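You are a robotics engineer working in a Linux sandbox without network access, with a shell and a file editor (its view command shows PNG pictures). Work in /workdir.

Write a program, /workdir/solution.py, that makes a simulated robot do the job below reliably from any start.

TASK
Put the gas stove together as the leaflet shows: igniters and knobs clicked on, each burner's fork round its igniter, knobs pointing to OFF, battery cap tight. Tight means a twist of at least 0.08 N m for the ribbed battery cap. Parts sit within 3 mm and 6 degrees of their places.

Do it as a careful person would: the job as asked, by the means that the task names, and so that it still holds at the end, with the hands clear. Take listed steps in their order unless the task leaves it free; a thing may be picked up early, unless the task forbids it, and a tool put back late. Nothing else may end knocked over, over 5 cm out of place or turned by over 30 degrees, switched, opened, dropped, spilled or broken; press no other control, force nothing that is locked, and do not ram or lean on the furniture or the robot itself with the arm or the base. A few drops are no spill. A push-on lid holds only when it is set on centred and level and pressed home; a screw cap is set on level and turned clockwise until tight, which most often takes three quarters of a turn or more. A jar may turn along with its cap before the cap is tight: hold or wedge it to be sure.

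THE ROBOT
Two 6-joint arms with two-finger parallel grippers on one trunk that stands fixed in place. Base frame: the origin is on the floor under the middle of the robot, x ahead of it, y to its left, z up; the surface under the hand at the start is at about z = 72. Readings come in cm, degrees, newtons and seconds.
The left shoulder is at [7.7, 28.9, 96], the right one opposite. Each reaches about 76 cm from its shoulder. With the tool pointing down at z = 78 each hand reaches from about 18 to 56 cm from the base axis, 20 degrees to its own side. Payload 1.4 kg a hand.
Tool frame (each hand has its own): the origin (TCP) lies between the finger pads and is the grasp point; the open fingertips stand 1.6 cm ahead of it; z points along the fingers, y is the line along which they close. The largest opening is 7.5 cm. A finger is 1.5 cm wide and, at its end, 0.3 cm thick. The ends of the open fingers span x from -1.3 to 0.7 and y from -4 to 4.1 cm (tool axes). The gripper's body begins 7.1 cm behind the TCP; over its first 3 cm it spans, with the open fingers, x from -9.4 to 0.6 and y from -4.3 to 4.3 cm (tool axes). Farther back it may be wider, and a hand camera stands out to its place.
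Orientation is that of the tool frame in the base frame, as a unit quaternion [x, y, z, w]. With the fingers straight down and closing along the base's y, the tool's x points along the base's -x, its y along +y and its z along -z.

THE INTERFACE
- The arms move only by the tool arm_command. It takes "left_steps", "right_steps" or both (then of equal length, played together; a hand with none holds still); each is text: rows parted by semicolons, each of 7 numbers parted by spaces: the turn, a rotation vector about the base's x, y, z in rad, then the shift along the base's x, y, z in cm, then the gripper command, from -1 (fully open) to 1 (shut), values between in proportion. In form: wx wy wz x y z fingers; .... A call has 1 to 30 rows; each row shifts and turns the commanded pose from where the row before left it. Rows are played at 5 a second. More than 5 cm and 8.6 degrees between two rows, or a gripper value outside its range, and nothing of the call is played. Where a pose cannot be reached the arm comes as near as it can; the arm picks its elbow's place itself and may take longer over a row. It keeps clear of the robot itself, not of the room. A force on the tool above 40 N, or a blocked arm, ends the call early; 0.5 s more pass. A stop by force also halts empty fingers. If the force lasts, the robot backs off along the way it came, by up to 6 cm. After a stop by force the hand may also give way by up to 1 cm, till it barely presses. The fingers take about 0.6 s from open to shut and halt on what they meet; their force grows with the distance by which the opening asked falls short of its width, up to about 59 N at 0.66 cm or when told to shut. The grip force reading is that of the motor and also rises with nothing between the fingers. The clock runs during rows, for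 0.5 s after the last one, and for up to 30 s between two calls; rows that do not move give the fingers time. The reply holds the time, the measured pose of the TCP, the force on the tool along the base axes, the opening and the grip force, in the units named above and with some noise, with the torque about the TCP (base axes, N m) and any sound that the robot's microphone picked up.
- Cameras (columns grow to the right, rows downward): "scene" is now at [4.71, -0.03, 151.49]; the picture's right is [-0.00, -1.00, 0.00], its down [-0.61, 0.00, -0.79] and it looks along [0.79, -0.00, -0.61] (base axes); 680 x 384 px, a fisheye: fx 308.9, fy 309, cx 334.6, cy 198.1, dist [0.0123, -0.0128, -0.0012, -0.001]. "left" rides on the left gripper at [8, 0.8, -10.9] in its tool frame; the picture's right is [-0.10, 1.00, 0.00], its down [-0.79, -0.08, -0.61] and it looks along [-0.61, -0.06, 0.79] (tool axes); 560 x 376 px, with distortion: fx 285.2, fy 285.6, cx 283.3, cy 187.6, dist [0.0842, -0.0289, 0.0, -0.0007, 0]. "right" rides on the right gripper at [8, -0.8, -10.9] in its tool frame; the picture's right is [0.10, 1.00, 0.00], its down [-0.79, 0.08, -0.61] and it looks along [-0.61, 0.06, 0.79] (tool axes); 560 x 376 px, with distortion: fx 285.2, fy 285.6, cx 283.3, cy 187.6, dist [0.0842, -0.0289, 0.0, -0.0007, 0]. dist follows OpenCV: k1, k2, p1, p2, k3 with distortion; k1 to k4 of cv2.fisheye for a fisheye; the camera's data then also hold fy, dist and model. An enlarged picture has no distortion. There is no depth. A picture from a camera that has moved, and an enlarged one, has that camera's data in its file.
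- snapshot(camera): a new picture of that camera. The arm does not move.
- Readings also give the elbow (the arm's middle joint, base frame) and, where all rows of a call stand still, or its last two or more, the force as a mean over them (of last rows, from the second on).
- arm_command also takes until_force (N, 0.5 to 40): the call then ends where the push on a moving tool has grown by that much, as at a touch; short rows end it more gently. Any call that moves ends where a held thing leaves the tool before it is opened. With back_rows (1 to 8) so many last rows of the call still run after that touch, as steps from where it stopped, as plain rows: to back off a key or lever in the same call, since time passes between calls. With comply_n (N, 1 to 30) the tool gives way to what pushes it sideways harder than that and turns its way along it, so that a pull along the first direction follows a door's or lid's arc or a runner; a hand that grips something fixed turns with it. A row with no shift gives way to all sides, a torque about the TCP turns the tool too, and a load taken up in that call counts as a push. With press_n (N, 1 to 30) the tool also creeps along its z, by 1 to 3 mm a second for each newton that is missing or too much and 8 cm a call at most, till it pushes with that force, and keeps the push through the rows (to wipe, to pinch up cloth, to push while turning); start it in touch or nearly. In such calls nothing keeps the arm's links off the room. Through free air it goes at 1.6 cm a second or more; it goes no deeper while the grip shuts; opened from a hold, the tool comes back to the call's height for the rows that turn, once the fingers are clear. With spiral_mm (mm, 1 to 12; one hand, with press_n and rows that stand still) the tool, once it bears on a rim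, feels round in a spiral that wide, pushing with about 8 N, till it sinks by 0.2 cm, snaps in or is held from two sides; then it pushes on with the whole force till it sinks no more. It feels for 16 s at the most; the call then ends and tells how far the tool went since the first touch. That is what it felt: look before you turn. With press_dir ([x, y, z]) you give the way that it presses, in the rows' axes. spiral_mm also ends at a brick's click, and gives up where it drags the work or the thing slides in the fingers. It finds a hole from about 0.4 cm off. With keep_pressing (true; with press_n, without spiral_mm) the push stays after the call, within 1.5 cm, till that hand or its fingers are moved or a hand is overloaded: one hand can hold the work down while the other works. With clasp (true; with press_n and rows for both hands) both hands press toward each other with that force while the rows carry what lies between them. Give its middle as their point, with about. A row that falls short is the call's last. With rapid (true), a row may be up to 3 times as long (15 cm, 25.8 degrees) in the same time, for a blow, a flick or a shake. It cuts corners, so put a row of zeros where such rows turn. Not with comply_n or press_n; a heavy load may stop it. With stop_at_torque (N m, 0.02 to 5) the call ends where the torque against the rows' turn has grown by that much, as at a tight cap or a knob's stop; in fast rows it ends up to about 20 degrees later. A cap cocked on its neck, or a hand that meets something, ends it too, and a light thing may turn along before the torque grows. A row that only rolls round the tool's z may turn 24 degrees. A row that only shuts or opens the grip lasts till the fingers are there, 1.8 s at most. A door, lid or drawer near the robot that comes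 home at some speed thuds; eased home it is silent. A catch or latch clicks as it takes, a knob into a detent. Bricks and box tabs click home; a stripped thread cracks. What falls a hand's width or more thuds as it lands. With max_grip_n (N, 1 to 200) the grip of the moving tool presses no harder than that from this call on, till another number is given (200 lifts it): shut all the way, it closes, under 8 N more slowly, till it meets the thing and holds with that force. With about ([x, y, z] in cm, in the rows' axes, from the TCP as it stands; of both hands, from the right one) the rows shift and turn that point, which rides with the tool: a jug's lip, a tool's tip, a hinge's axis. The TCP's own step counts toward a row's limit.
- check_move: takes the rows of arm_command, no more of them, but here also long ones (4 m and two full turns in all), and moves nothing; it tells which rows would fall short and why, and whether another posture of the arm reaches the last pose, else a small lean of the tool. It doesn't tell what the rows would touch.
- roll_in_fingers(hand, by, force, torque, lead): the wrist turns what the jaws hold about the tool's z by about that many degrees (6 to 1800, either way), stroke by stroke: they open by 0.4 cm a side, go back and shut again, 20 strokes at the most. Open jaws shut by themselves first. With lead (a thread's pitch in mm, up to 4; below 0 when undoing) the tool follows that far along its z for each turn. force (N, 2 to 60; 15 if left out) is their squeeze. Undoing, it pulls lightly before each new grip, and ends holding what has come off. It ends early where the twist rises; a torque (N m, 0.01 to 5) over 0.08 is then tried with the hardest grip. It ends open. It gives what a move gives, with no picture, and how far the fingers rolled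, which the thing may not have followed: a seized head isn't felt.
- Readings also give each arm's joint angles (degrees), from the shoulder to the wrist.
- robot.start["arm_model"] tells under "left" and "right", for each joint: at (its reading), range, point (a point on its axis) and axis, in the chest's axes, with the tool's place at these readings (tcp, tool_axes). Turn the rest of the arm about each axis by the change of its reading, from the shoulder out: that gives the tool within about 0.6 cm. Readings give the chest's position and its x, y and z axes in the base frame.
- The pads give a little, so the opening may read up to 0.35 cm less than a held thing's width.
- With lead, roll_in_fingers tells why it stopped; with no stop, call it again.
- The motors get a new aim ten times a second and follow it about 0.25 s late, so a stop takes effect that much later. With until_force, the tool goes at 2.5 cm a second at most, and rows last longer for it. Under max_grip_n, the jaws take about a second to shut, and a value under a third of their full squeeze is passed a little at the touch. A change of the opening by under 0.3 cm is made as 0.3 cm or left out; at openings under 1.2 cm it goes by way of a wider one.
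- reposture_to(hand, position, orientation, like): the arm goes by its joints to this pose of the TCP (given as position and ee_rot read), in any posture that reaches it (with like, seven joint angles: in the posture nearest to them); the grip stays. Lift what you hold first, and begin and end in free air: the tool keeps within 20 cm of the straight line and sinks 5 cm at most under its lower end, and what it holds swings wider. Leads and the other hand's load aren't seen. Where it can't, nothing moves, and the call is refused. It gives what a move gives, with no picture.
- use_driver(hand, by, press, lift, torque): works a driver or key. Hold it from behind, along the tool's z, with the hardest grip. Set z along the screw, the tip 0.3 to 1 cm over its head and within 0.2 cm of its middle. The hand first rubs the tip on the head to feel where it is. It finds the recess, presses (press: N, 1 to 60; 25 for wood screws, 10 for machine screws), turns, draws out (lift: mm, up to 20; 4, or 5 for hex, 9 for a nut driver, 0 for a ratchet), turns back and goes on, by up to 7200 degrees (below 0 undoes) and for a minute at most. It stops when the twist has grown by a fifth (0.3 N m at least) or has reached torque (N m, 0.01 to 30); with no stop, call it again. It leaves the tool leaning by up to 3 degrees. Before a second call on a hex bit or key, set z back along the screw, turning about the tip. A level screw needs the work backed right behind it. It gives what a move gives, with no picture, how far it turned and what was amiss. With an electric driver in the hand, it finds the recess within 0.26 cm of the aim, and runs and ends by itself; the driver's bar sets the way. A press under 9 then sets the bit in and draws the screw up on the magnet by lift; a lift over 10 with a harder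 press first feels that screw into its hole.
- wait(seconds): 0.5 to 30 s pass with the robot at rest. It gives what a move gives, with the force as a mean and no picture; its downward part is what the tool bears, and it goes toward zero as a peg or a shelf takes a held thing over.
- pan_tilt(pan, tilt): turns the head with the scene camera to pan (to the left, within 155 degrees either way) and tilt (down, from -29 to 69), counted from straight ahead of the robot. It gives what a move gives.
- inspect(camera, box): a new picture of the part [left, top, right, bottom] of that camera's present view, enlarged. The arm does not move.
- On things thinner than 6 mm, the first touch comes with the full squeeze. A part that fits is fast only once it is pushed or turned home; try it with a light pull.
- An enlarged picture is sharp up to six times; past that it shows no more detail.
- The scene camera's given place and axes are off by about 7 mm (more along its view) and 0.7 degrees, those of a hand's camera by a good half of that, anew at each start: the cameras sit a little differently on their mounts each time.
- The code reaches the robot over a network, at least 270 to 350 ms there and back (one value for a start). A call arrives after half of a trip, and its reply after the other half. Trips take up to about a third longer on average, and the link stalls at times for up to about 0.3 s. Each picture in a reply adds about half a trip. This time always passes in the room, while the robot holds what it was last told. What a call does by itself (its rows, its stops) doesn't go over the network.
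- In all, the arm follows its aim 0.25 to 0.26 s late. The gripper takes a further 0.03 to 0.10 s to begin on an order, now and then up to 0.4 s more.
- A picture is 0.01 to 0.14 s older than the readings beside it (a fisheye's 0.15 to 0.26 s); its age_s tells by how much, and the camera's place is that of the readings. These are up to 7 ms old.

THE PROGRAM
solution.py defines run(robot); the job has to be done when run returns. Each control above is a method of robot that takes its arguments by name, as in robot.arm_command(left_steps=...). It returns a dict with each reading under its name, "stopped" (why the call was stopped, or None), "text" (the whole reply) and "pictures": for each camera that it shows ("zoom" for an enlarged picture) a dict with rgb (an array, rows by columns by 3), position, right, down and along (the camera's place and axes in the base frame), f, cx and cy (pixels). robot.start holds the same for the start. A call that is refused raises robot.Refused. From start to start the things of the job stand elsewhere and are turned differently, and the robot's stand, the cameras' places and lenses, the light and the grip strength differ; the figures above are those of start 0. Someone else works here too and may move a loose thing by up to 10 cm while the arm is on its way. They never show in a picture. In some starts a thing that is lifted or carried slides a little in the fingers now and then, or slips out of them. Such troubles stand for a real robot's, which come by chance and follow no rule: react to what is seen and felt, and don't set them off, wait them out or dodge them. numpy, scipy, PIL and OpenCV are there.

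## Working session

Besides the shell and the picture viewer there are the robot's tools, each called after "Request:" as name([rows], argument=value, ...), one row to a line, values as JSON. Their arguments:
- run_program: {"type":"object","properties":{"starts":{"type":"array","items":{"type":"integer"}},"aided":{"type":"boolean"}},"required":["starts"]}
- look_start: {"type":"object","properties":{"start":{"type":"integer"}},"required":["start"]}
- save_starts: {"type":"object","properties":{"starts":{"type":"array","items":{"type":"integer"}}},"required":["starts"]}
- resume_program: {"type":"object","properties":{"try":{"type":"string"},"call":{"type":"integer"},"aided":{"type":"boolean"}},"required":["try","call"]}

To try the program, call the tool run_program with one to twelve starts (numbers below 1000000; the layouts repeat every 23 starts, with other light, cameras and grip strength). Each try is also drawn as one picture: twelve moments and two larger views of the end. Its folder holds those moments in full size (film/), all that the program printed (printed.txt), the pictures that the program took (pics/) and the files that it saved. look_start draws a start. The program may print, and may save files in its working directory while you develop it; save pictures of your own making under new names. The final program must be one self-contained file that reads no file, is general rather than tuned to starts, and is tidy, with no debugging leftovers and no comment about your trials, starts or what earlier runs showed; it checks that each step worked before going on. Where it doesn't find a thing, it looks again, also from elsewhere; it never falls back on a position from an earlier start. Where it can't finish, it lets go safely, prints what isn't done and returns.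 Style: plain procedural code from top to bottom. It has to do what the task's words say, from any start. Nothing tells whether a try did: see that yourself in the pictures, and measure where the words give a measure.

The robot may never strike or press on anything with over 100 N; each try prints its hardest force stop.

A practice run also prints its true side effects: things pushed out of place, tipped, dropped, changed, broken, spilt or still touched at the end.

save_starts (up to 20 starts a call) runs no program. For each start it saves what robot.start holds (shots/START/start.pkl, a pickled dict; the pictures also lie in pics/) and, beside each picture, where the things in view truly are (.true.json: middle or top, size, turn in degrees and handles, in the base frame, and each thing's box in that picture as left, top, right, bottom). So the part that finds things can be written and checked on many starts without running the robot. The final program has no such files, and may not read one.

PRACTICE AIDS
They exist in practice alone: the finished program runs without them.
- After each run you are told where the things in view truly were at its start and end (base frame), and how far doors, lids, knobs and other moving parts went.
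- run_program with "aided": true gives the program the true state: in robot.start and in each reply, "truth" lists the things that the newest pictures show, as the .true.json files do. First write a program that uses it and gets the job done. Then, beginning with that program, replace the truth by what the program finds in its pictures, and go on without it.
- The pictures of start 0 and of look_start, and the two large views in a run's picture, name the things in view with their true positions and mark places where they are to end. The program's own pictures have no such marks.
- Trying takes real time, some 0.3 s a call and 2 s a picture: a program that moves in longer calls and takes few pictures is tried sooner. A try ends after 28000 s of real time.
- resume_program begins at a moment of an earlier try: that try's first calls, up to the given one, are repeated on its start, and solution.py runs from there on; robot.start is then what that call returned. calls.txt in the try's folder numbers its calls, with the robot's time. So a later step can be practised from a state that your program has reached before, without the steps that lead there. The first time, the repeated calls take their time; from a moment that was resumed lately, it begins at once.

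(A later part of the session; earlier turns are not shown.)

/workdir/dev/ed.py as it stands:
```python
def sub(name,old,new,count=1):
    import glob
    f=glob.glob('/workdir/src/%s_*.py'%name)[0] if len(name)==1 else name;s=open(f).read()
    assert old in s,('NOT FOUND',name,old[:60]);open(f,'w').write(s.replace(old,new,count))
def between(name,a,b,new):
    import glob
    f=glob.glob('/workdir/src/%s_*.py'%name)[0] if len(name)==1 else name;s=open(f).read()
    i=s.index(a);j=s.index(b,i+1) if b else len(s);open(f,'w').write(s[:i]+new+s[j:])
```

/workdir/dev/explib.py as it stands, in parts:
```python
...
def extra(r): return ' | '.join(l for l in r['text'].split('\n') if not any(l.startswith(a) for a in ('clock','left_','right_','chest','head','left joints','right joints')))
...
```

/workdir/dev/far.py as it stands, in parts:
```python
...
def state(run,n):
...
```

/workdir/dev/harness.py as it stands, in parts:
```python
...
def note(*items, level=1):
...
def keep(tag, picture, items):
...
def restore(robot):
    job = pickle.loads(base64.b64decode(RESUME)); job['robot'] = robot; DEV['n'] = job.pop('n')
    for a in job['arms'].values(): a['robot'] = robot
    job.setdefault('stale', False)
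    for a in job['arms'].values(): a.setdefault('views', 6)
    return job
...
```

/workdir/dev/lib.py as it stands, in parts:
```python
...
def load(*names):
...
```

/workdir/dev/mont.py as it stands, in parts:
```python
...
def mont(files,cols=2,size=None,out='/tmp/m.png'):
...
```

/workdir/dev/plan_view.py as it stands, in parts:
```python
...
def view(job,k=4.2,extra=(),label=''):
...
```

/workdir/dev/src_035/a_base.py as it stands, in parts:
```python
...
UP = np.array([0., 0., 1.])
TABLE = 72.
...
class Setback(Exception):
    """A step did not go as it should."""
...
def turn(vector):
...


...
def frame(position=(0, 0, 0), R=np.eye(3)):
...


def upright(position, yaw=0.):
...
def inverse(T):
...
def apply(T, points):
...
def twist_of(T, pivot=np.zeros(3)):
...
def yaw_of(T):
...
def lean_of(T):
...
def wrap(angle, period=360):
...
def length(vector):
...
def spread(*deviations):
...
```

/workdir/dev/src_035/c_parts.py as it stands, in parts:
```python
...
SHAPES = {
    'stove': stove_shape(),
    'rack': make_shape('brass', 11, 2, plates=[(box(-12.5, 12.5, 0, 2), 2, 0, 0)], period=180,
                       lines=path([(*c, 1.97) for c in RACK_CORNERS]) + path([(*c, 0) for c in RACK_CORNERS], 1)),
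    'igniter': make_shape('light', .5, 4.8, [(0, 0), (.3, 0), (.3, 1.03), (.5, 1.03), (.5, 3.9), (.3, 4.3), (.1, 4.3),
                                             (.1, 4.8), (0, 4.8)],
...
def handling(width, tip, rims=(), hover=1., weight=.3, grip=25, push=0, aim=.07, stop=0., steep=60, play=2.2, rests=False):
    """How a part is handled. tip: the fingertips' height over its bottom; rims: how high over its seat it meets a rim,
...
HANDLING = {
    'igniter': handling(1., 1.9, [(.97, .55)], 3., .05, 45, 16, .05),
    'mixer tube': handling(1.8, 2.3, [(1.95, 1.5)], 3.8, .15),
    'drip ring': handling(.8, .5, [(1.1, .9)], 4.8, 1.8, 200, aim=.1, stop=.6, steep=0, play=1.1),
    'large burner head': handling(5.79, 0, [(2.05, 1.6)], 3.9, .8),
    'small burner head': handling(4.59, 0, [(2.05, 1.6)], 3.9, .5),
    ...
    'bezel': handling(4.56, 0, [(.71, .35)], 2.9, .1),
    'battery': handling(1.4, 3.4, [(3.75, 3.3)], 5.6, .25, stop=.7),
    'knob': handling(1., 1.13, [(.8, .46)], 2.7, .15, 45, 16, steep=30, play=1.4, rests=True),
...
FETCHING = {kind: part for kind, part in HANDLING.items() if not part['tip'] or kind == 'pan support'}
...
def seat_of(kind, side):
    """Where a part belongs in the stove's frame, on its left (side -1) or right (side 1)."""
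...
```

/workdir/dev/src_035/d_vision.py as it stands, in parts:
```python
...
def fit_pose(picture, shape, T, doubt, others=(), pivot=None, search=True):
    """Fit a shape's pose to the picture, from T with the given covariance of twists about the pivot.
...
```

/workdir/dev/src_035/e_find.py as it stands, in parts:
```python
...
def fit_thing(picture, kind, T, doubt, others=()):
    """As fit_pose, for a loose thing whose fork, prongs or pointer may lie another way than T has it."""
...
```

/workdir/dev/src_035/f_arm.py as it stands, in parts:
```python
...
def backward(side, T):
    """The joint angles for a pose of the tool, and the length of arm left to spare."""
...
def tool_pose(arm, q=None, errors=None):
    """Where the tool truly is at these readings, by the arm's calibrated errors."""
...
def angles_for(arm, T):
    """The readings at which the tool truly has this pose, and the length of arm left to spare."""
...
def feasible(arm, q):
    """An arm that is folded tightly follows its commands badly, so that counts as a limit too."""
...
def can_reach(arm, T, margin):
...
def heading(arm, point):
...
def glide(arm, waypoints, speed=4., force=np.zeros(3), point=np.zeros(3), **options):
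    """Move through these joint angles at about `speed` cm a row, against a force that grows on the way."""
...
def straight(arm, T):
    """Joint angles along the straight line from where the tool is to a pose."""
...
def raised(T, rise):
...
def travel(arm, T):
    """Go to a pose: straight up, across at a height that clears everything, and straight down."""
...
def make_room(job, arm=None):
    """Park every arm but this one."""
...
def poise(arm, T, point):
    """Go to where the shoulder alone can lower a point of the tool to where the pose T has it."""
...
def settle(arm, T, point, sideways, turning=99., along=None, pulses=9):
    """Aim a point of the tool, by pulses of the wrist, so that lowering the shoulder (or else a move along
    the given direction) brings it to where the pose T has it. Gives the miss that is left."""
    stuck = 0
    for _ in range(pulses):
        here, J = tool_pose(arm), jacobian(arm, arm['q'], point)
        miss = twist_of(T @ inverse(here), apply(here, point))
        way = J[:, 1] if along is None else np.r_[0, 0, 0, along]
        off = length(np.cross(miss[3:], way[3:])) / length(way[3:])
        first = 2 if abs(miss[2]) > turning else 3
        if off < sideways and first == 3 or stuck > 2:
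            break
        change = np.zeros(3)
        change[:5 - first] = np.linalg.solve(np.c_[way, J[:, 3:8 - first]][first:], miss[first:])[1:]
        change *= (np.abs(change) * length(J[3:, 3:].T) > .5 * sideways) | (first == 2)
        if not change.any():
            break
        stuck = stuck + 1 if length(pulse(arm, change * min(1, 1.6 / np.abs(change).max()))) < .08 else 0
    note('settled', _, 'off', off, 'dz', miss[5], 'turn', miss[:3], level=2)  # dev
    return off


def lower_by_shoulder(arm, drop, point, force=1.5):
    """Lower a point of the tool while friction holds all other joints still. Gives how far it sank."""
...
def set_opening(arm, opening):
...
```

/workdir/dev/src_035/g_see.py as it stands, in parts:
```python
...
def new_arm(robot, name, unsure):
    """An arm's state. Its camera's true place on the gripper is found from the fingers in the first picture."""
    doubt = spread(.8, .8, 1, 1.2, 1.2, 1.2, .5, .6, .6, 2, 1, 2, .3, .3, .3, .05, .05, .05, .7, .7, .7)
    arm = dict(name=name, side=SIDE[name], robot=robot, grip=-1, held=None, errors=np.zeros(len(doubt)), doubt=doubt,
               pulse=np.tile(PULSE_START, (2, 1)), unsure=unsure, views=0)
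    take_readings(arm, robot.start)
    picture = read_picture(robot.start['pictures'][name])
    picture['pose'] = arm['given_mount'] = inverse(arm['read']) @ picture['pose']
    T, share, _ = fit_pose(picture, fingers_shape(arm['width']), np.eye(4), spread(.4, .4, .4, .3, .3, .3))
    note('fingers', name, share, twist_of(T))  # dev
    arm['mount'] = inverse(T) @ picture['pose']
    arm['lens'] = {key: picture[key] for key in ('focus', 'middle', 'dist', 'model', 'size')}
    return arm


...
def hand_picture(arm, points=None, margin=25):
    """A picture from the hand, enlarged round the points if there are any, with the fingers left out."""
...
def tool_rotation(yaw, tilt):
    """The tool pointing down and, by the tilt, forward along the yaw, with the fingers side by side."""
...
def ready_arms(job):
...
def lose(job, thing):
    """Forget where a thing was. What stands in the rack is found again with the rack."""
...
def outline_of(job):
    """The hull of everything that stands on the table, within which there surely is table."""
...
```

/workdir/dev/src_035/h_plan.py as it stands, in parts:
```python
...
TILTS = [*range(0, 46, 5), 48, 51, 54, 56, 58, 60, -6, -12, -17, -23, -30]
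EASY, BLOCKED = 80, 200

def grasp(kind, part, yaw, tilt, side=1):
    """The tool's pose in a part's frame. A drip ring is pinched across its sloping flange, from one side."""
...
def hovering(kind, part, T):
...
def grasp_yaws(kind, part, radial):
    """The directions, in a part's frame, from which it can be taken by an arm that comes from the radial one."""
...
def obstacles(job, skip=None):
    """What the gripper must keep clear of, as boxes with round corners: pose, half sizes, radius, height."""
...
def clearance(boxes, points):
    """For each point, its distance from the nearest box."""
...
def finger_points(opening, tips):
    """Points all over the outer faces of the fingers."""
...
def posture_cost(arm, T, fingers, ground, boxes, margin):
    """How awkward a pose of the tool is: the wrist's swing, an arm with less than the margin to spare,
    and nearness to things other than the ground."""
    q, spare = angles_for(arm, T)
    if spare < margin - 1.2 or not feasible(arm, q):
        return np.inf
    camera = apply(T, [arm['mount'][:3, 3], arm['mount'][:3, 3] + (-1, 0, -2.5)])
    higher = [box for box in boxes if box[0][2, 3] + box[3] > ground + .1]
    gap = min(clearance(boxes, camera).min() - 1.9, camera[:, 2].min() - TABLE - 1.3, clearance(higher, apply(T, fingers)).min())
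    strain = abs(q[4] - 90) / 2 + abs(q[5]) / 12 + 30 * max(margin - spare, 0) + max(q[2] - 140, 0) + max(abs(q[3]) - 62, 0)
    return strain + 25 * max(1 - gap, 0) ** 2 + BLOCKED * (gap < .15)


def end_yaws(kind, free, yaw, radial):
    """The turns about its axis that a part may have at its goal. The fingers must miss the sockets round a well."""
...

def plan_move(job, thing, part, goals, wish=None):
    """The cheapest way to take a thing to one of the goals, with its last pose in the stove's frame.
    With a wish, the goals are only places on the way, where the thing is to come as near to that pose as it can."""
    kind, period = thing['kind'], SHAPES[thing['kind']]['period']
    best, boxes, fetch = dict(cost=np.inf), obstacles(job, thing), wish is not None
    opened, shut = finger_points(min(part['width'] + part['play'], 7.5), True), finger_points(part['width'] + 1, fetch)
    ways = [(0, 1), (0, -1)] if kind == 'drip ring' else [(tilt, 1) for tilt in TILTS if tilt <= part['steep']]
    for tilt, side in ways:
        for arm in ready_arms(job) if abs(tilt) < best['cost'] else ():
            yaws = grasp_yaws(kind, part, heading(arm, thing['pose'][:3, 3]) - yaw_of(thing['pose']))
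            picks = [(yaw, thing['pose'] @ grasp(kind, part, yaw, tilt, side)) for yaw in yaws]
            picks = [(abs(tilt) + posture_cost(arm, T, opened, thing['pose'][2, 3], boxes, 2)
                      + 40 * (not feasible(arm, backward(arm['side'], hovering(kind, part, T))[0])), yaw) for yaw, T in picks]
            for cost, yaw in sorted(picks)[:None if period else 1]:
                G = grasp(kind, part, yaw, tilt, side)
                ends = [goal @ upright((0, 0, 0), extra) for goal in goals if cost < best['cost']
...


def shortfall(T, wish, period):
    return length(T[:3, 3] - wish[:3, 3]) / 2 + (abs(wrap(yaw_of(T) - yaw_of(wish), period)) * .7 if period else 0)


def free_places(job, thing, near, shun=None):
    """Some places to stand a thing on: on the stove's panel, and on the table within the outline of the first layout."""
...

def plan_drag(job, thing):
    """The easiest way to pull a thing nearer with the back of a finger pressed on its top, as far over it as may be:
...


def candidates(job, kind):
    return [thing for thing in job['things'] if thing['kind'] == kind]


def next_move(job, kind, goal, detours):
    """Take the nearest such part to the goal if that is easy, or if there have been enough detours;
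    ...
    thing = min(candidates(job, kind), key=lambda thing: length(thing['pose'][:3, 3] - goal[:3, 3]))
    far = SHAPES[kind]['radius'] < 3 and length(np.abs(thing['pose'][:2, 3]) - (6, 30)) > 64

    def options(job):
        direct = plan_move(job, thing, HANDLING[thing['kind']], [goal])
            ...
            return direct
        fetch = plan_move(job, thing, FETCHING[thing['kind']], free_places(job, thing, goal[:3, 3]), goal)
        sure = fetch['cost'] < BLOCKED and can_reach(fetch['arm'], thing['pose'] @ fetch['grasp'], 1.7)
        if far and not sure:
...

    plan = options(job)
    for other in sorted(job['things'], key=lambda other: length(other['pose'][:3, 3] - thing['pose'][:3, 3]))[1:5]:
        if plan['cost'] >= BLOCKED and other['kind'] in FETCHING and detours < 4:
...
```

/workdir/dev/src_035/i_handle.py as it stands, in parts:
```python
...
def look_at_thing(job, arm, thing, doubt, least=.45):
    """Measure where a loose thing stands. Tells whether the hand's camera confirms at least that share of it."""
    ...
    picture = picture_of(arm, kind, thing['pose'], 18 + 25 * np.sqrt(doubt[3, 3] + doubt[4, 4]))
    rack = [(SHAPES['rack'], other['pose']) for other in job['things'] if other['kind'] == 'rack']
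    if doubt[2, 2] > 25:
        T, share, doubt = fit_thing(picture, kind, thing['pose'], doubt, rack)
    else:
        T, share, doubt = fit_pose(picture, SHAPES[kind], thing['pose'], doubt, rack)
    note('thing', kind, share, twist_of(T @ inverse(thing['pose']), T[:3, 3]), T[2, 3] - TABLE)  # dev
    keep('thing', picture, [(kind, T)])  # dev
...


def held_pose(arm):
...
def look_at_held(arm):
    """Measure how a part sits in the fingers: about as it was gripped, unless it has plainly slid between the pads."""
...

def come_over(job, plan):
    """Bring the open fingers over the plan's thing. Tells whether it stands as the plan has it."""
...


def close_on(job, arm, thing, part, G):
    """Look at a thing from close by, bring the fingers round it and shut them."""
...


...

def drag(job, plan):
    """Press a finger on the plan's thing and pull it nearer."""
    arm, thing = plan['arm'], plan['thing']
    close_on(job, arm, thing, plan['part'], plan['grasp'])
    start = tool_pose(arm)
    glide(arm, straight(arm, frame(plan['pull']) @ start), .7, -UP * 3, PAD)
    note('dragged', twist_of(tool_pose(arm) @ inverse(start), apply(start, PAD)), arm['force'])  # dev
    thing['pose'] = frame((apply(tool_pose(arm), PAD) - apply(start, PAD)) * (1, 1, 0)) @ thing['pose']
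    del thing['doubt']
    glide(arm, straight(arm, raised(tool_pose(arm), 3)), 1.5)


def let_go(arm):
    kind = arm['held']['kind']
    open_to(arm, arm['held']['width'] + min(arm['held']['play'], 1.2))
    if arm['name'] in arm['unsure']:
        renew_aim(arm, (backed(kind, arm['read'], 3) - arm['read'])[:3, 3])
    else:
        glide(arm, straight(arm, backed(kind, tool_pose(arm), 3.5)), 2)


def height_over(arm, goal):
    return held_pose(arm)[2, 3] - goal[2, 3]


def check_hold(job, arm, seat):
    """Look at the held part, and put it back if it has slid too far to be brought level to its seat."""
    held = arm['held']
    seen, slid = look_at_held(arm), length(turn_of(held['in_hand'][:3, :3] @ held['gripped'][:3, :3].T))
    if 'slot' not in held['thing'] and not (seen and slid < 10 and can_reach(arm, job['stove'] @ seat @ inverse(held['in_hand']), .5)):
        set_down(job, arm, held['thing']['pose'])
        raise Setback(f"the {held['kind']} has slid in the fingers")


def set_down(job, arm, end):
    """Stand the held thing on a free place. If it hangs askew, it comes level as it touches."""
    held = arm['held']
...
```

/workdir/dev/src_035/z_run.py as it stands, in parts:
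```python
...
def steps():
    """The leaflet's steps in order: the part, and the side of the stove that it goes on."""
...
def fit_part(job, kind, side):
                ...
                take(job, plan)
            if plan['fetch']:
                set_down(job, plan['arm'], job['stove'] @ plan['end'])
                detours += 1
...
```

View /tmp/m.png

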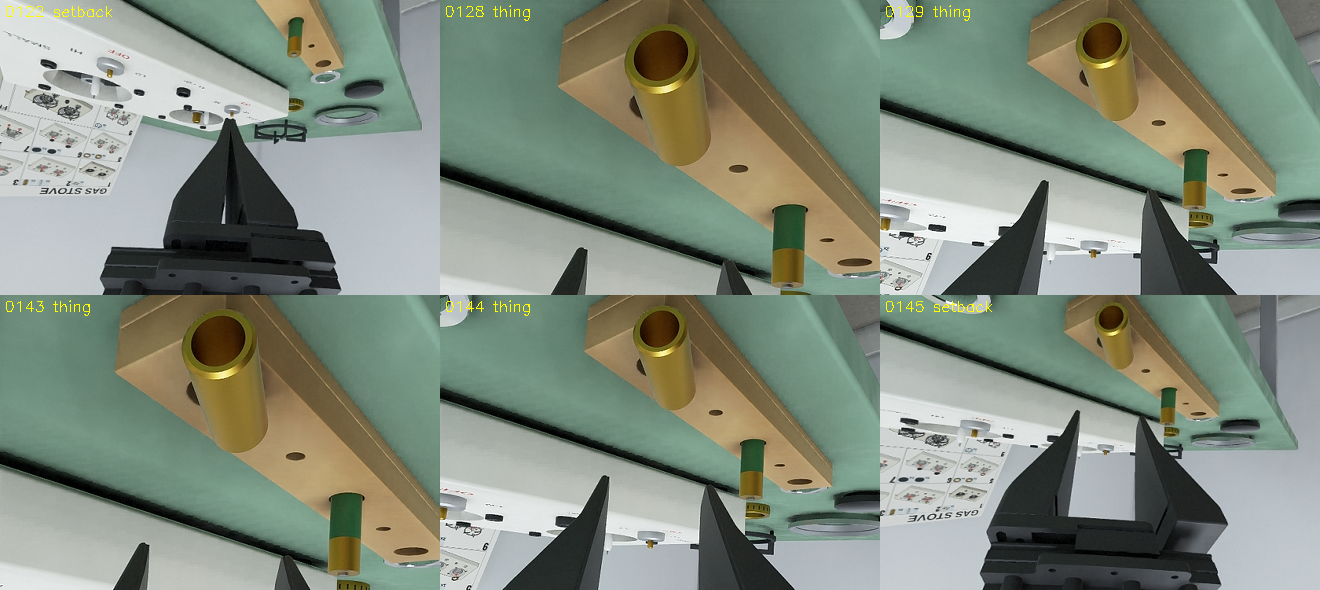

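```bash
cd /workdir/dev; python - <<'E'
from ed import *
between('h','def plan_drag(','def candidates(','''def too_far(job, thing):
    """Whether no grip on a small thing leaves the arm enough to spare, even with no loose thing in the way."""
    if SHAPES[thing['kind']]['radius'] > 3 or thing['kind'] not in FETCHING or remoteness(job, thing['pose'][:3, 3]) < 64:
        return False
    plan = plan_fetch(dict(job, things=[]), thing, job['stove'])
    return plan['cost'] >= BLOCKED or not can_reach(plan['arm'], thing['pose'] @ plan['grasp'], 1.8)


def remoteness(job, point):
    """How far a place is from the nearer shoulder; one behind the stove counts as farther."""
    x, y, _ = apply(inverse(job['stove']), point)
    return length(np.abs(point[:2]) - (6, 30)) + 1.5 * max(26 - abs(x), 0) * (y > 12)


def plan_drag(job, thing, arm):
    """The easiest way to pull a thing nearer with a sloping hook laid over its top: the rod that the hand holds, or else
    a finger. The hand, laid on its side, reaches farther like that than for a grip."""
    shape, T, boxes = SHAPES[thing['kind']], thing['pose'], obstacles(job, thing)
    hook, radius, beyond, opening = ((arm['held']['in_hand'] @ frame(R=turn((0, 180, 0))), .7, 1.3, 1.4) if arm['held'] else
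                                     (frame((-.2, 0, 1.55)), .4, .6, 0))
    hand, top = np.vstack([finger_points(opening, True), GRIPPER]), T[:3, 3] + UP * shape['height']
    outline, best = apply(T, shape['points']) - top, dict(cost=np.inf)
    for slope, swing, aside in product((48, 41, 34, 28), (0, -15, 15, -30, 30), (0, -25, 25, -50, 50, -80, 80)):
        ahead = heading(arm, top) + swing
        pull = turn(UP * (ahead + aside)) @ (-1, 0, 0)
        normal = pull - UP * np.cos(np.radians(aside)) / np.tan(np.radians(slope))
        normal /= length(normal)
        touch = top + pull * (outline @ normal).min() / (pull @ normal)
        room = clearance(boxes, T[:3, 3] + np.outer((.3, .65, 1), pull * STROKE)).min() - shape['radius']
        gain = remoteness(job, top) - remoteness(job, top + pull * STROKE)
        base = 90 - 1.5 * slope + abs(aside) / 3 - 5 * gain + 15 * max(2.5 - room, 0) + BLOCKED * (room < .3 or gain < 2)
        for roll in (90, -90, 65, -65, 110, -110) if base < best['cost'] else ():
            R = tool_rotation(ahead, 90 - slope) @ turn(UP * roll)
            tip = touch - normal * (radius + .15) - pull * abs(aside) / 160 + R[:, 2] * beyond
            start = frame(tip, R) @ inverse(hook)
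            end = frame(pull * STROKE + UP * (T[2, 3] + radius + .7 - tip[2])) @ start
            cost = base + abs(abs(roll) - 90) * (not arm['held']) + posture_cost(arm, start, hand, TABLE, boxes, 2.4)
            cost += posture_cost(arm, end, hand, TABLE, boxes, 2.4) if cost < best['cost'] else 0
            if cost < best['cost']:
                best = dict(cost=cost, thing=thing, arm=arm, hook=hook, pull=pull * STROKE, grasp=inverse(T) @ start,
                            low=radius + .7, part=handling(0, shape['height'] - .8, play=0), fetch=True)
                best['dev'] = (slope, swing, aside, roll, round(room, 1), round(angles_for(arm, start)[1], 1))  # dev
    return best


def plan_fetch(job, thing, goal):
    return plan_move(job, thing, FETCHING[thing['kind']], free_places(job, thing, goal[:3, 3]), goal)


def far_things(job, arm):
    return [thing for thing in job['things'] if thing['pose'][1, 3] * arm['side'] > 0 and too_far(job, thing)]


def plan_raking(job, battery, goal):
    """A way to take the battery with an arm that has far things to pull nearer with it. If the other arm
    has some too, the battery is to be left where that one can take it."""
    arms = [arm for arm in ready_arms(job) if not arm['raked'] and far_things(job, arm)]
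    goals, wish = ([goal], None) if len(arms) < 2 else (free_places(job, battery, goal[:3, 3]), goal)
    return plan_move(dict(job, arms={arm['name']: arm for arm in arms[:1]}), battery, HANDLING['battery'], goals, wish)


''')
sub('h',"""    far = SHAPES[kind]['radius'] < 3 and length(np.abs(thing['pose'][:2, 3]) - (6, 30)) > 64

""","""    if kind == 'battery':
        plan = plan_raking(job, thing, goal)
        if plan['cost'] < BLOCKED:
            return plan
    far = too_far(job, thing)

""")
between('h',"        fetch = plan_move(job, thing, FETCHING[thing['kind']], free_places(job, thing, goal[:3, 3]), goal)\n        sure","\n    plan = options(job)","""        drags = [plan_drag(job, thing, arm) for arm in ready_arms(job) if far]
        return next((plan for plan in drags + [plan_fetch(job, thing, goal)] if plan['cost'] < BLOCKED), direct)
""")
sub('h',"EASY, BLOCKED = 80, 200","""EASY, BLOCKED, STROKE = 80, 200, 6.
GRIPPER = np.array([*product((-9.4, -6, -2.7, .6), (-4.3, 0, 4.3), (-7.1, -10)), *product((-7.4, -1.4), (-3, 3), (-13, -16, -19))])""")
sub('h',"""    gap = min(clearance(boxes, camera).min() - 1.9, camera[:, 2].min() - TABLE - 1.3, clearance(higher, apply(T, fingers)).min())
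""","""    gap = min(clearance(boxes, camera).min() - 1.9, camera[:, 2].min() - TABLE - 1.3, clearance(higher, apply(T, fingers)).min(),
              apply(T, fingers[fingers[:, 2] < -4])[:, 2].min() - ground)
""")
sub('g',"unsure=unsure, views=0)","unsure=unsure, views=0, raked=False)")
sub('c',"'battery': handling(1.4, 3.4, [(3.75, 3.3)], 5.6, .25, stop=.7)","'battery': handling(1.4, 3.4, [(3.75, 3.3)], 5.6, .25, 45, stop=.7)")
between('i','def drag(','def let_go(','''def drag(job, plan):
    """Lay the hook over the plan's thing, pull, and look where the thing has gone."""
    arm, thing, tip = plan['arm'], plan['thing'], plan['hook'][:3, 3]
    poise(arm, thing['pose'] @ plan['grasp'], tip)
    look_at_thing(job, arm, thing, thing['doubt'] + spread(.2, .2, .01, .15, .15, .06))
    start = thing['pose'] @ plan['grasp']
    settle(arm, raised(start, .9), tip, .2, along=(start @ plan['hook'])[:3, 2], pulses=4)
    low = thing['pose'][2, 3] + plan['low']
    note('hook', twist_of(tool_pose(arm) @ inverse(start), apply(start, tip)))  # dev
    lower_by_shoulder(arm, apply(tool_pose(arm), tip)[2] - low, tip, .7)
    note('hook low', twist_of(tool_pose(arm) @ inverse(start), apply(start, tip)), apply(tool_pose(arm), tip)[2] - low)  # dev
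    keep('hook', hand_picture(arm), [(thing['kind'], thing['pose'])])  # dev
    glide(arm, straight(arm, frame(plan['pull'] + UP * (low - apply(start, tip)[2])) @ start), .7)
    note('dragged', twist_of(tool_pose(arm) @ inverse(start), apply(start, tip)), apply(tool_pose(arm), tip)[2] - low, arm['force'])  # dev
    thing['pose'] = frame(plan['pull']) @ thing['pose']
    keep('hook', hand_picture(arm), [(thing['kind'], thing['pose'])])  # dev
    glide(arm, straight(arm, frame(UP * 5 - plan['pull'] / 8) @ tool_pose(arm)), 1.5)
    find_nearby(job, arm, thing, (20, 1.2, .6), (20, 2.5, .6))


def rake_in(job, arm):
    """With the held battery as a hook, pull the things on this arm's side to where they can be gripped."""
    for _ in range(10):
        things = far_things(job, arm)
        if things and look_at_held(arm):
            plan = min((plan_drag(job, thing, arm) for thing in things), key=lambda plan: plan['cost'])
            note('rake', plan['cost'], plan.get('dev'))  # dev
            if plan['cost'] < BLOCKED:
                if come_over(job, plan):
                    drag(job, plan)
                continue
        break
    arm['raked'] = True


''')
between('i',"def come_over(","def close_on(",'''def find_nearby(job, arm, thing, *tries):
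    """Look for a thing round where it should be. Each try gives the doubt in its turn and place, and the share to be seen."""
    kind = thing['kind']
    lean, height = (1.2, .3) if kind == 'drip ring' else (.4, .15)
    if not any(look_at_thing(job, arm, thing, spread(lean, lean, yaw if SHAPES[kind]['period'] else .01, shift, shift, height), least)
               for yaw, shift, least in tries):
        lose(job, thing)
        raise Setback(f'the {kind} is not where it was')


def come_over(job, plan):
    """Bring the hand over the plan's thing. Tells whether it stands as the plan has it."""
    arm, thing, part, G = (plan[key] for key in ('arm', 'thing', 'part', 'grasp'))
    planned, slack = thing['pose'], 3 if 'doubt' in thing else 1
    make_room(job, arm)
    if not arm['held']:
        set_opening(arm, part['width'] + part['play'])
    travel(arm, hovering(thing['kind'], part, planned @ G))
    find_nearby(job, arm, thing, (7, .7, .45), (20, 1.6, .6))
    return (length(thing['pose'][:2, 3] - planned[:2, 3]) < .8 * slack and can_reach(arm, thing['pose'] @ G, 0)
            and abs(wrap(yaw_of(thing['pose']) - yaw_of(planned))) < 4 * slack)


''')
sub('i',"""    rack = [(SHAPES['rack'], other['pose']) for other in job['things'] if other['kind'] == 'rack']
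    if doubt[2, 2] > 25:
        T, share, doubt = fit_thing(picture, kind, thing['pose'], doubt, rack)
    else:
        T, share, doubt = fit_pose(picture, SHAPES[kind], thing['pose'], doubt, rack)
""","""    others = [(SHAPES['rack'], other['pose']) for other in job['things'] if other['kind'] == 'rack']
    others += [(SHAPES[arm['held']['kind']], held_pose(arm))] if arm['held'] else []
    if doubt[2, 2] > 25:
        T, share, doubt = fit_thing(picture, kind, thing['pose'], doubt, others)
    else:
        T, share, doubt = fit_pose(picture, SHAPES[kind], thing['pose'], doubt, others)
""")
sub('z',"""            if plan['fetch']:
""","""            if kind == 'battery' and not plan['arm']['raked']:
                rake_in(job, plan['arm'])
            if plan['fetch']:
""")
sub('f',"""        if not change.any():
            break
""","""        if not 0 < np.abs(change).max() < 12:
            break
""")
sub('/workdir/dev/harness.py',"a.setdefault('views', 6)","a.setdefault('views', 6); a.setdefault('raked', False)")
E
cat > dry2.py <<'E'
from plan_view import *
L=pickle.load(open('layouts.pkl','rb'));st=state('035_start17',374);ims=[]
for s in map(int,sys.argv[1].split(',')):
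    S,th=L[s];keepk=('knob','battery cap','pan support','rack','battery')
    job=dict(stove=S,things=[dict(t) for t in th if t['kind'] in keepk],seated=[(k,seat_of(k,sd)) for k,sd in steps()[:14]],lost=[],arms={n:dict(a,errors=a["errors"]*0,views=6,raked=False,held=None) for n,a in st['arms'].items()})
    job['outline']=outline_of(dict(job,things=th));t0=time.time();txt='';extra=[]
    for rep in range(2):
        p=next_move(job,'battery',S@seat_of('battery',0),0);arm=p['arm'];txt+=f" | {arm['name']} tilt {180-lean_of(p['grasp']):.0f} cost {p['cost']:.0f} fetch {p['fetch']}"
        arm['held']=dict(p['part'],kind='battery',in_hand=inverse(p['grasp']));job['things'].remove(p['thing']) if 0 else None;job['things']=[t for t in job['things'] if t is not p['thing']]
        for k in range(6):
            far=far_things(job,arm)
            if not far: break
            d=min((plan_drag(job,t,arm) for t in far),key=lambda p:p['cost']);txt+=f"\n      {d.get('thing',{}).get('kind')} {d['cost']:.0f} {d.get('dev')}"
            if d['cost']>=BLOCKED: break
            x=d['thing'];extra.append((x['pose'][:3,3]+np.outer(np.linspace(0,1,8),d['pull']),(0,0,0)));extra.append((apply(x['pose']@d['grasp'],np.vstack([GRIPPER,finger_points(1.4,True)[::6]])),(200,0,200)));x['pose']=frame(d['pull'])@x['pose']
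        arm.update(raked=True,held=None)
        if not p['fetch']: break
        job['things'].append(dict(kind='battery',pose=S@p['end']))
    print(s,round(time.time()-t0),txt,flush=True)
    if extra: ims.append(view(job,3.6,extra,str(s)))
mont(ims[:12],3)
E
python dry2.py 0,1,2,3,4,5,6,8,9,11,12,13,15,16,17
```

```text
0 4  | right tilt 30 cost 30 fetch False
      battery cap 45 (48, -30, 0, -90, np.float64(1.1), np.float64(2.3))
1 2  | right tilt 30 cost 34 fetch False
      knob 34 (48, -30, 25, -110, np.float64(1.0), np.float64(3.8))
2 3  | right tilt 48 cost 48 fetch False
      battery cap 47 (41, 30, -25, 65, np.float64(7.0), np.float64(2.3))
3 4  | right tilt 20 cost 20 fetch False
      battery cap 15 (41, -15, 0, -110, np.float64(5.0), np.float64(2.4))
4 5  | right tilt 35 cost 35 fetch False
      battery cap 63 (41, 30, 25, 65, np.float64(4.5), np.float64(2.0))
5 3  | left tilt 20 cost 20 fetch False
      knob -11 (48, 0, 0, -110, np.float64(2.8), np.float64(4.5))
6 4  | right tilt 30 cost 30 fetch False
      battery cap 284 (48, -30, 25, -90, np.float64(0.9), np.float64(2.3))
8 4  | right tilt 25 cost 25 fetch False
      battery cap 23 (41, -15, 0, -110, np.float64(6.6), np.float64(2.8))
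9 5  | left tilt 20 cost 20 fetch False
11 5  | left tilt 15 cost 18 fetch False
      knob 53 (34, 0, 0, -90, np.float64(3.9), np.float64(1.5))
      knob -15 (48, 0, 0, -110, np.float64(2.0), np.float64(3.8))
12 11  | right tilt 40 cost 40 fetch False
      knob 23 (48, -30, 25, -90, np.float64(4.9), np.float64(4.8))
      battery cap 96 (41, 30, 25, 65, np.float64(3.4), np.float64(1.5))
13 4  | right tilt 35 cost 35 fetch False
      knob 43 (48, -30, -25, -110, np.float64(2.0), np.float64(5.1))
15 3  | left tilt 10 cost 10 fetch False
      knob -3 (48, 0, 0, -110, np.float64(5.3), np.float64(5.8))
16 8  | left tilt 0 cost 8 fetch True
      knob 13 (34, 0, 0, -110, np.float64(7.5), np.float64(2.4)) | right tilt 40 cost 40 fetch False
      knob 37 (48, -30, 25, -110, np.float64(1.1), np.float64(4.1))
17 6  | left tilt 5 cost 8 fetch True
      knob 297 (34, -15, 0, -65, np.float64(1.8), np.float64(1.5)) | right tilt 35 cost 35 fetch False
      battery cap 290 (28, 30, 0, 65, np.float64(4.1), np.float64(1.7))
```

View /tmp/m.png

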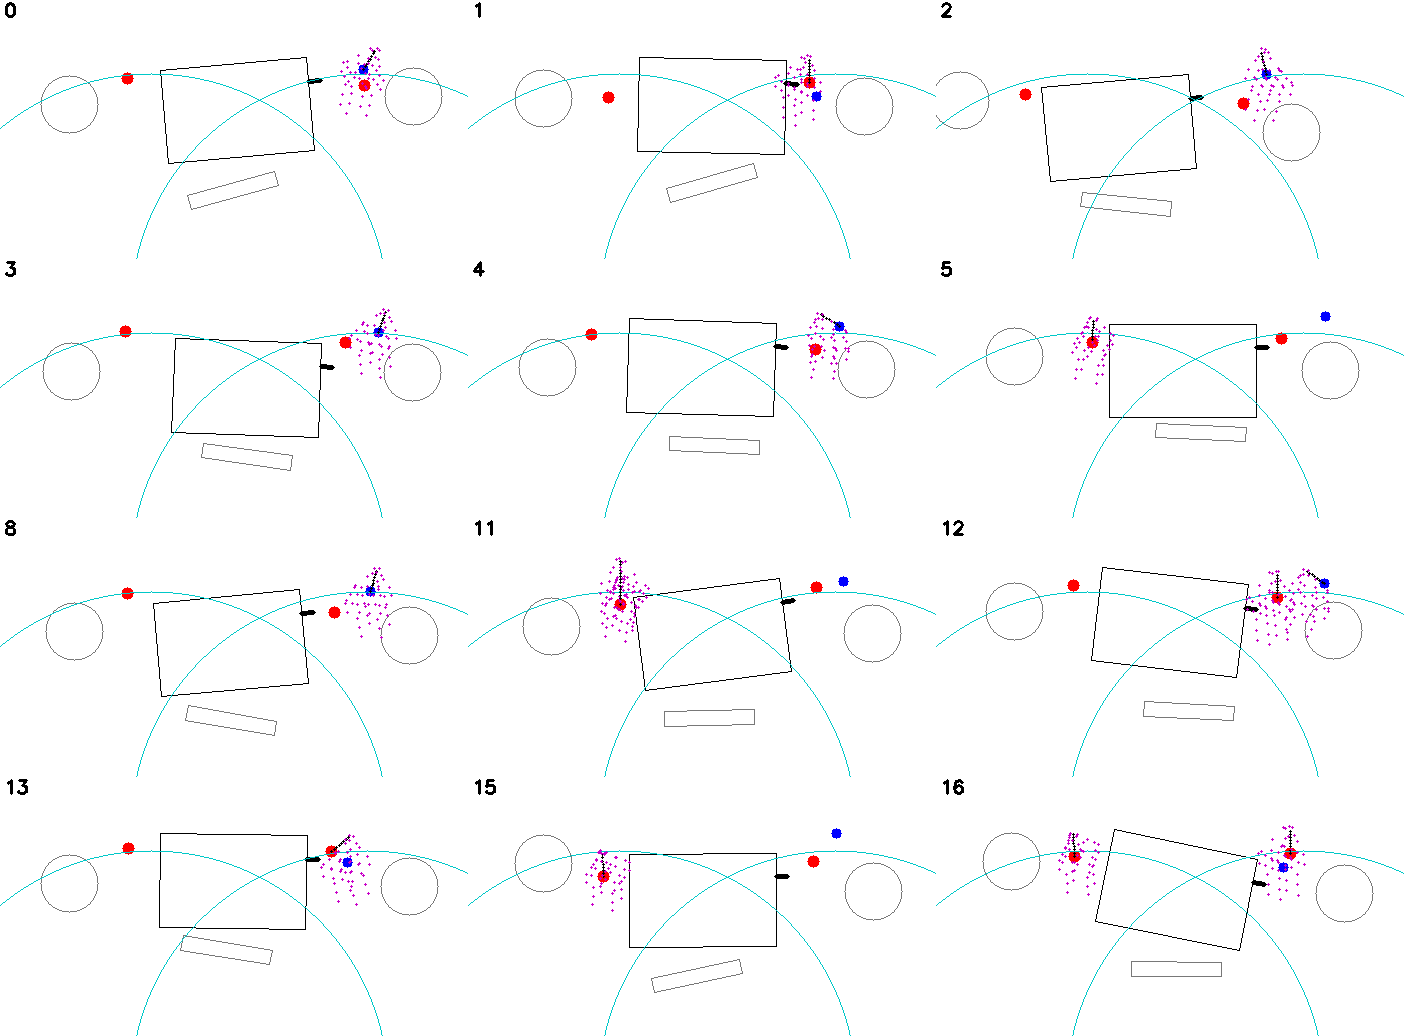

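```bash
cd /workdir/dev; python - <<'E'
from ed import *
between('h','def plan_move(','def shortfall(','''def picks(arm, thing, part, boxes, tilt, side=1):
    """The grips on a thing at this tilt, cheapest first: the cost, the yaw and the tool's pose in the thing's frame."""
    kind, pose = thing['kind'], thing['pose']
    fingers, found = finger_points(min(part['width'] + part['play'], 7.5), True), []
    for yaw in grasp_yaws(kind, part, heading(arm, pose[:3, 3]) - yaw_of(pose)):
        G = grasp(kind, part, yaw, tilt, side)
        cramped = not feasible(arm, backward(arm['side'], hovering(kind, part, pose @ G))[0])
        found.append((abs(tilt) + posture_cost(arm, pose @ G, fingers, pose[2, 3], boxes, 2) + 40 * cramped, yaw, G))
    return sorted(found, key=lambda pick: pick[0])


def plan_move(job, thing, part, goals, wish=None):
    """The cheapest way to take a thing to one of the goals, with its last pose in the stove's frame.
    With a wish, the goals are only places on the way, where the thing is to come as near to that pose as it can."""
    kind, period = thing['kind'], SHAPES[thing['kind']]['period']
    best, boxes, fetch = dict(cost=np.inf), obstacles(job, thing), wish is not None
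    shut = finger_points(part['width'] + 1, fetch)
    ways = [(0, 1), (0, -1)] if kind == 'drip ring' else [(tilt, 1) for tilt in TILTS if tilt <= part['steep']]
    for tilt, side in ways:
        for arm in ready_arms(job) if abs(tilt) < best['cost'] else ():
            for cost, yaw, G in picks(arm, thing, part, boxes, tilt, side)[:None if period else 1]:
                ends = [goal @ upright((0, 0, 0), extra) for goal in goals if cost < best['cost']
                        for extra in end_yaws(kind, fetch or not period, yaw, heading(arm, goal[:3, 3]) - yaw_of(goal))]
                for end in ends:
                    total = cost + (shortfall(end, wish, period) if fetch else 0)
                    if total < best['cost']:
                        total += posture_cost(arm, raised(end @ G, part['stop']), shut, end[2, 3], boxes,
                                              4 if kind == 'battery cap' and not fetch else 2.2)
                    if total < best['cost']:
                        best = dict(cost=total, thing=thing, part=part, arm=arm, grasp=G, fetch=fetch,
                                    end=inverse(job['stove']) @ end)
    return best


''')
between('h','def too_far(','def remoteness(','''def too_far(job, thing):
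    """Whether no grip on a small thing leaves the arm enough to spare, even with no loose thing in the way."""
    if SHAPES[thing['kind']]['radius'] > 3 or thing['kind'] not in FETCHING or remoteness(job, thing['pose'][:3, 3]) < 64:
        return False
    part, boxes = FETCHING[thing['kind']], obstacles(dict(job, things=[]))
    return not any(cost < BLOCKED and can_reach(arm, thing['pose'] @ G, 1.9) for tilt in TILTS if tilt >= 30
                   for arm in ready_arms(job) for cost, _, G in picks(arm, thing, part, boxes, tilt))


''')
between('h','def plan_raking(','def candidates(','''def plan_raking(job, battery, goal):
    """A way to take the battery, and to stand it down later, for an arm that has far things to pull nearer with it."""
    arms = {arm['name']: arm for arm in ready_arms(job) if not arm['raked'] and far_things(job, arm)}
    return plan_move(dict(job, arms=arms), battery, HANDLING['battery'], free_places(job, battery, goal[:3, 3]), goal)


''')
sub('z',"""            if kind == 'battery' and not plan['arm']['raked']:
                rake_in(job, plan['arm'])
            if plan['fetch']:
""","""            if plan['fetch']:
                if kind == 'battery' and not plan['arm']['raked']:
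                    rake_in(job, plan['arm'])
""")
sub('/workdir/dev/dry2.py',"for rep in range(2):","for rep in range(3):")
sub('/workdir/dev/dry2.py',"""fetch {p['fetch']}"
""","""fetch {p['fetch']} {p['end'][:3,3].round()}"
        if not p['fetch']: break
""")
E
python dry2.py 0,1,2,3,4,5,6,8,9,11,12,13,15,16,17 | sed 's/np.float64//g'
```

```text
0 2  | right tilt 10 cost 19 fetch True [ 14. -19.   0.]
      battery cap 80 (41, -15, -50, -65, (4.2), (1.4)) | left tilt 20 cost 20 fetch False [ 0. -8.  3.]
1 2  | right tilt 5 cost 18 fetch True [ 11. -26.   0.]
      knob 35 (34, 0, 0, -90, (0.9), (3.9)) | left tilt 20 cost 20 fetch False [ 0. -8.  3.]
2 2  | right tilt 25 cost 33 fetch True [ 16. -10.   6.]
      battery cap 36 (34, -30, 0, -110, (5.5), (2.6)) | left tilt 10 cost 10 fetch False [ 0. -8.  3.]
3 2  | right tilt 0 cost 11 fetch True [ 19. -19.   0.]
      battery cap 27 (34, 0, 0, -110, (3.8), (2.3)) | left tilt 15 cost 19 fetch False [ 0. -8.  3.]
4 1  | left tilt 15 cost 15 fetch False [ 0. -8.  3.]
5 2  | left tilt 5 cost 17 fetch True [ -0. -24.   0.]
      knob -9 (41, 0, 0, -110, (2.8), (2.5)) | left tilt 20 cost 20 fetch False [ 0. -8.  3.]
6 3  | right tilt 5 cost 16 fetch True [ 14. -25.   0.]
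      battery cap 69 (34, -15, 25, -65, (2.3), (1.5)) | left tilt 20 cost 20 fetch False [ 0. -8.  3.]
8 2  | right tilt 5 cost 14 fetch True [ 14. -19.   0.]
      battery cap 25 (34, 0, 0, -110, (5.4), (3.3)) | left tilt 10 cost 10 fetch False [-0. -8.  3.]
9 1  | left tilt 20 cost 20 fetch False [ 0. -8.  3.]
11 3  | left tilt 0 cost 12 fetch True [-22. -17.   0.]
      knob 129 (34, -15, -80, -65, (10.0), (2.0))
      knob 353 (28, -15, -50, -65, (7.4), (1.5)) | left tilt 15 cost 18 fetch False [ 0. -8.  3.]
12 4  | right tilt 15 cost 23 fetch True [ 16. -10.   6.]
      knob 14 (41, -15, 0, -65, (4.0), (3.2))
      battery cap 29 (41, -15, 0, -110, (4.1), (1.9)) | left tilt 30 cost 30 fetch False [-0. -8.  3.]
13 2  | right tilt 20 cost 28 fetch True [ 16. -10.   6.]
      knob 33 (48, -15, -50, -65, (2.5), (4.6)) | left tilt 35 cost 35 fetch False [ 0. -8.  3.]
15 1  | left tilt 10 cost 10 fetch False [ 0. -8.  3.]
16 4  | left tilt 0 cost 8 fetch True [-12. -19.   0.]
      knob 13 (34, 0, 0, -110, (7.5), (2.4)) | right tilt 40 cost 43 fetch True [ -5. -10.   6.]
      knob 37 (48, -30, 25, -110, (1.1), (4.1)) | left tilt 15 cost 15 fetch False [ 0. -8.  3.]
17 5  | left tilt 5 cost 8 fetch True [ -5. -10.   6.]
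      knob 297 (34, -15, 0, -65, (1.8), (1.5)) | right tilt 35 cost 38 fetch True [ -5. -10.   6.]
      battery cap 290 (28, 30, 0, 65, (4.1), (1.7)) | left tilt 5 cost 6 fetch False [-0. -8.  3.]
```

```bash
cd /workdir/dev; cat > dry3.py <<'E'
from plan_view import *
L=pickle.load(open('layouts.pkl','rb'));st=state('035_start17',374)
def gapof(arm,T,hand,boxes):
    camera = apply(T, [arm['mount'][:3, 3], arm['mount'][:3, 3] + (-1, 0, -2.5)])
    return np.array([clearance(boxes, camera).min() - 1.9, camera[:, 2].min() - TABLE - 1.3, clearance(boxes, apply(T, hand)).min(), apply(T, hand[hand[:, 2] < -4])[:, 2].min() - TABLE])
for s,kind,name in ((17,'knob','left'),(17,'battery cap','right'),(11,'knob','left')):
    S,th=L[s];keepk=('knob','battery cap','pan support')
    job=dict(stove=S,things=[dict(t) for t in th if t['kind'] in keepk],seated=[(k,seat_of(k,sd)) for k,sd in steps()[:14]],lost=[],arms={n:dict(a,errors=a["errors"]*0,views=6,raked=False,held=None) for n,a in st['arms'].items()})
    arm=job['arms'][name];thing=max([t for t in job['things'] if t['kind']==kind],key=lambda t:remoteness(job,t['pose'][:3,3]))
    shape, T, boxes = SHAPES[kind], thing['pose'], obstacles(job, thing);print(s,kind,apply(inverse(S),T[:3,3]).round(1))
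    hand, top = np.vstack([finger_points(1.4, True), GRIPPER]), T[:3, 3] + UP * shape['height'];outline=apply(T, shape['points']) - top
    for tau in (0,15,30):
      hook=inverse(grasp('battery',HANDLING['battery'],0,tau))@frame(R=turn((0,180,0)))
      for aside in (0,-40,-80,40):
        best=(-9,)
        for slope,swing,roll in product(range(26,50,4),range(-40,41,8),(-112,-100,-90,-75,-60,60,75,90,100,112)):
            ahead = heading(arm, top) + swing;pull = turn(UP * (ahead + aside)) @ (-1, 0, 0)
            normal = pull - UP * np.cos(np.radians(aside)) / np.tan(np.radians(slope));normal /= length(normal)
            touch = top + pull * (outline @ normal).min() / (pull @ normal)
            R = tool_rotation(ahead, 90 - slope) @ turn(UP * roll);tip = touch - normal * (.7 + .15) - pull * abs(aside) / 160 + R[:, 2] * 1.3
            start = frame(tip, R) @ inverse(hook);end = frame(pull * STROKE + UP * (T[2, 3] + 1.4 - tip[2])) @ start
            q,sp=backward(arm['side'],start);q2,sp2=backward(arm['side'],end);sp=min(sp,sp2)
            if sp<best[0] or not feasible(arm,q): continue
            a,b=gapof(arm,start,hand,boxes),gapof(arm,end,hand,boxes)
            if a.min()>.4 and b.min()>.4: best=(sp,slope,swing,roll,a.min(),b.min(),remoteness(job, top) - remoteness(job, top + pull * STROKE))
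        print('  tau',tau,'aside',aside,np.round(best,1))
E
python dry3.py
```

```text
17 knob [-12.1  22.1   0. ]
  tau 0 aside 0 [-9]
  tau 0 aside -40 [ -0.   34.  -40.   60.    0.6   0.5   9.8]
  tau 0 aside -80 [ -0.5  46.  -16.   75.    0.9   0.9   7.8]
  tau 0 aside 40 [-9]
  tau 15 aside 0 [-9]
  tau 15 aside -40 [-9]
  tau 15 aside -80 [  0.6  46.   -8.  -90.    0.6   0.7   8.9]
  tau 15 aside 40 [-9]
  tau 30 aside 0 [-9]
  tau 30 aside -40 [-9]
  tau 30 aside -80 [   0.2   46.   -16.  -100.     0.5    0.7    7.8]
  tau 30 aside 40 [-9]
17 battery cap [41.7 18.4  0. ]
  tau 0 aside 0 [  3.7  26.    0.  -90.    1.8   0.4   6. ]
  tau 0 aside -40 [  4.3  26.    8.  -90.    0.6   0.5   5. ]
  tau 0 aside -80 [  4.5  26.  -16.   60.    0.5   1.5  -0.9]
  tau 0 aside 40 [  2.8  26.  -24.   60.    3.2   0.4   5.7]
  tau 15 aside 0 [ 4.5 26.  -8.  60.   2.   0.4  5.9]
  tau 15 aside -40 [ 4.9 26.   0.  60.   0.9  0.6  4.5]
  tau 15 aside -80 [ 5.5 26.  -8.  75.   0.4  0.7 -0. ]
  tau 15 aside 40 [ 3.  34.  -8.  60.   3.8  0.5  5. ]
  tau 30 aside 0 [   4.3   26.   -24.  -100.     1.2    1.6    5.4]
  tau 30 aside -40 [   4.9   26.   -24.  -100.     0.9    1.7    2.4]
  tau 30 aside -80 [ 4.9 38.   8.  60.   0.8  1.   1.6]
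  tau 30 aside 40 [ 3.4 38.   8.  75.   3.5  0.4  3.9]
11 knob [-22.8  23.5   0. ]
  tau 0 aside 0 [   1.7   30.     8.  -100.     0.9    0.8    5.9]
  tau 0 aside -40 [   1.8   30.     0.  -112.     0.7    0.8    9.4]
  tau 0 aside -80 [  1.7  34.    0.  -90.    0.5   0.7   5.7]
  tau 0 aside 40 [   0.5   30.    -8.  -112.     2.1    1.     1.3]
  tau 15 aside 0 [   2.    26.    -8.  -112.     0.9    1.5    8.3]
  tau 15 aside -40 [   2.3   26.     0.  -112.     0.4    1.8    9.4]
  tau 15 aside -80 [ 2.4 34.  -8.  75.   0.8  0.5  4.8]
  tau 15 aside 40 [   1.2   26.   -16.  -112.     2.5    1.5    2.9]
  tau 30 aside 0 [   1.5   26.   -16.  -112.     1.     0.9    9.3]
  tau 30 aside -40 [   1.5   26.    -8.  -112.     0.5    1.5    8.7]
  tau 30 aside -80 [ 1.1 38.   8.  90.   1.2  1.8  6.5]
  tau 30 aside 40 [   0.9   26.   -24.  -112.     2.7    0.8    4.4]
```

```bash
cd /workdir/dev; sed -e "s/steps()\[:14\]/steps()[:6]/; s/((17,'knob','left'),(17,'battery cap','right'),(11,'knob','left'))/((17,'knob','left'),)/; s/for aside in (0,-40,-80,40)/for aside in (0,-40,-65,-90,-110)/" dry3.py > dry3b.py; python dry3b.py; sed -i "s/steps()\[:6\]/steps()[:0]/" dry3b.py; python dry3b.py; grep -n "knob" ../runs/035_start17/printed.txt | head -5; tail -32 ../runs/035_start17/printed.txt | cut -c1-200 | head -5
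```

```text
17 knob [-12.1  22.1   0. ]
  tau 0 aside 0 [-9]
  tau 0 aside -40 [ -0.   34.  -40.   60.    0.6   0.5   9.8]
  tau 0 aside -65 [  0.7  42.  -24.   75.    0.7   0.6   8.8]
  tau 0 aside -90 [  0.2  46.    8.  -90.    1.1   0.9   9.6]
  tau 0 aside -110 [ -0.2  46.   16.  -75.    0.5   0.9   8.1]
  tau 15 aside 0 [-9]
  tau 15 aside -40 [-9]
  tau 15 aside -65 [   0.7   42.   -16.  -112.     0.6    0.6    9.7]
  tau 15 aside -90 [ 0.6 46.   0.  90.   0.6  0.7  8.6]
  tau 15 aside -110 [-9]
  tau 30 aside 0 [-9]
  tau 30 aside -40 [-9]
  tau 30 aside -65 [   0.6   46.   -24.  -100.     0.8    0.7    8.8]
  tau 30 aside -90 [  -1.9   46.   -24.  -112.     0.7    1.6    4.8]
  tau 30 aside -110 [  0.2  46.   16.  100.    0.4   0.7   8.1]
17 knob [-12.1  22.1   0. ]
  tau 0 aside 0 [-9]
  tau 0 aside -40 [ -0.   34.  -40.   60.    0.6   0.5   9.8]
  tau 0 aside -65 [  0.7  42.  -24.   75.    0.7   0.6   8.8]
  tau 0 aside -90 [  0.2  46.    8.  -90.    1.2   0.9   9.6]
  tau 0 aside -110 [ -0.2  46.   16.  -75.    0.5   0.9   8.1]
  tau 15 aside 0 [-9]
  tau 15 aside -40 [-9]
  tau 15 aside -65 [   0.7   42.   -16.  -112.     0.6    0.6    9.7]
  tau 15 aside -90 [ 0.6 46.   0.  90.   0.6  0.7  8.6]
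  tau 15 aside -110 [-9]
  tau 30 aside 0 [-9]
  tau 30 aside -40 [-9]
  tau 30 aside -65 [   0.6   46.   -24.  -100.     1.2    0.7    8.8]
  tau 30 aside -90 [  -0.3   46.   -16.  -100.     0.5    0.7    6.2]
  tau 30 aside -110 [  0.2  46.   16.  100.    0.4   0.7   8.1]
16:399 ==  15 knob -1 t 1170
17:Setback: the knob is out of reach
18:399 SETBACK the knob is out of reach
19:Setback: the knob is out of reach
20:405 SETBACK the knob is out of reach
329 ==  12 bezel -1 t 989
351 ==  13 bezel 1 t 1052
374 ==  14 battery 0 t 1112
399 ==  15 knob -1 t 1170
Setback: the knob is out of reach
```

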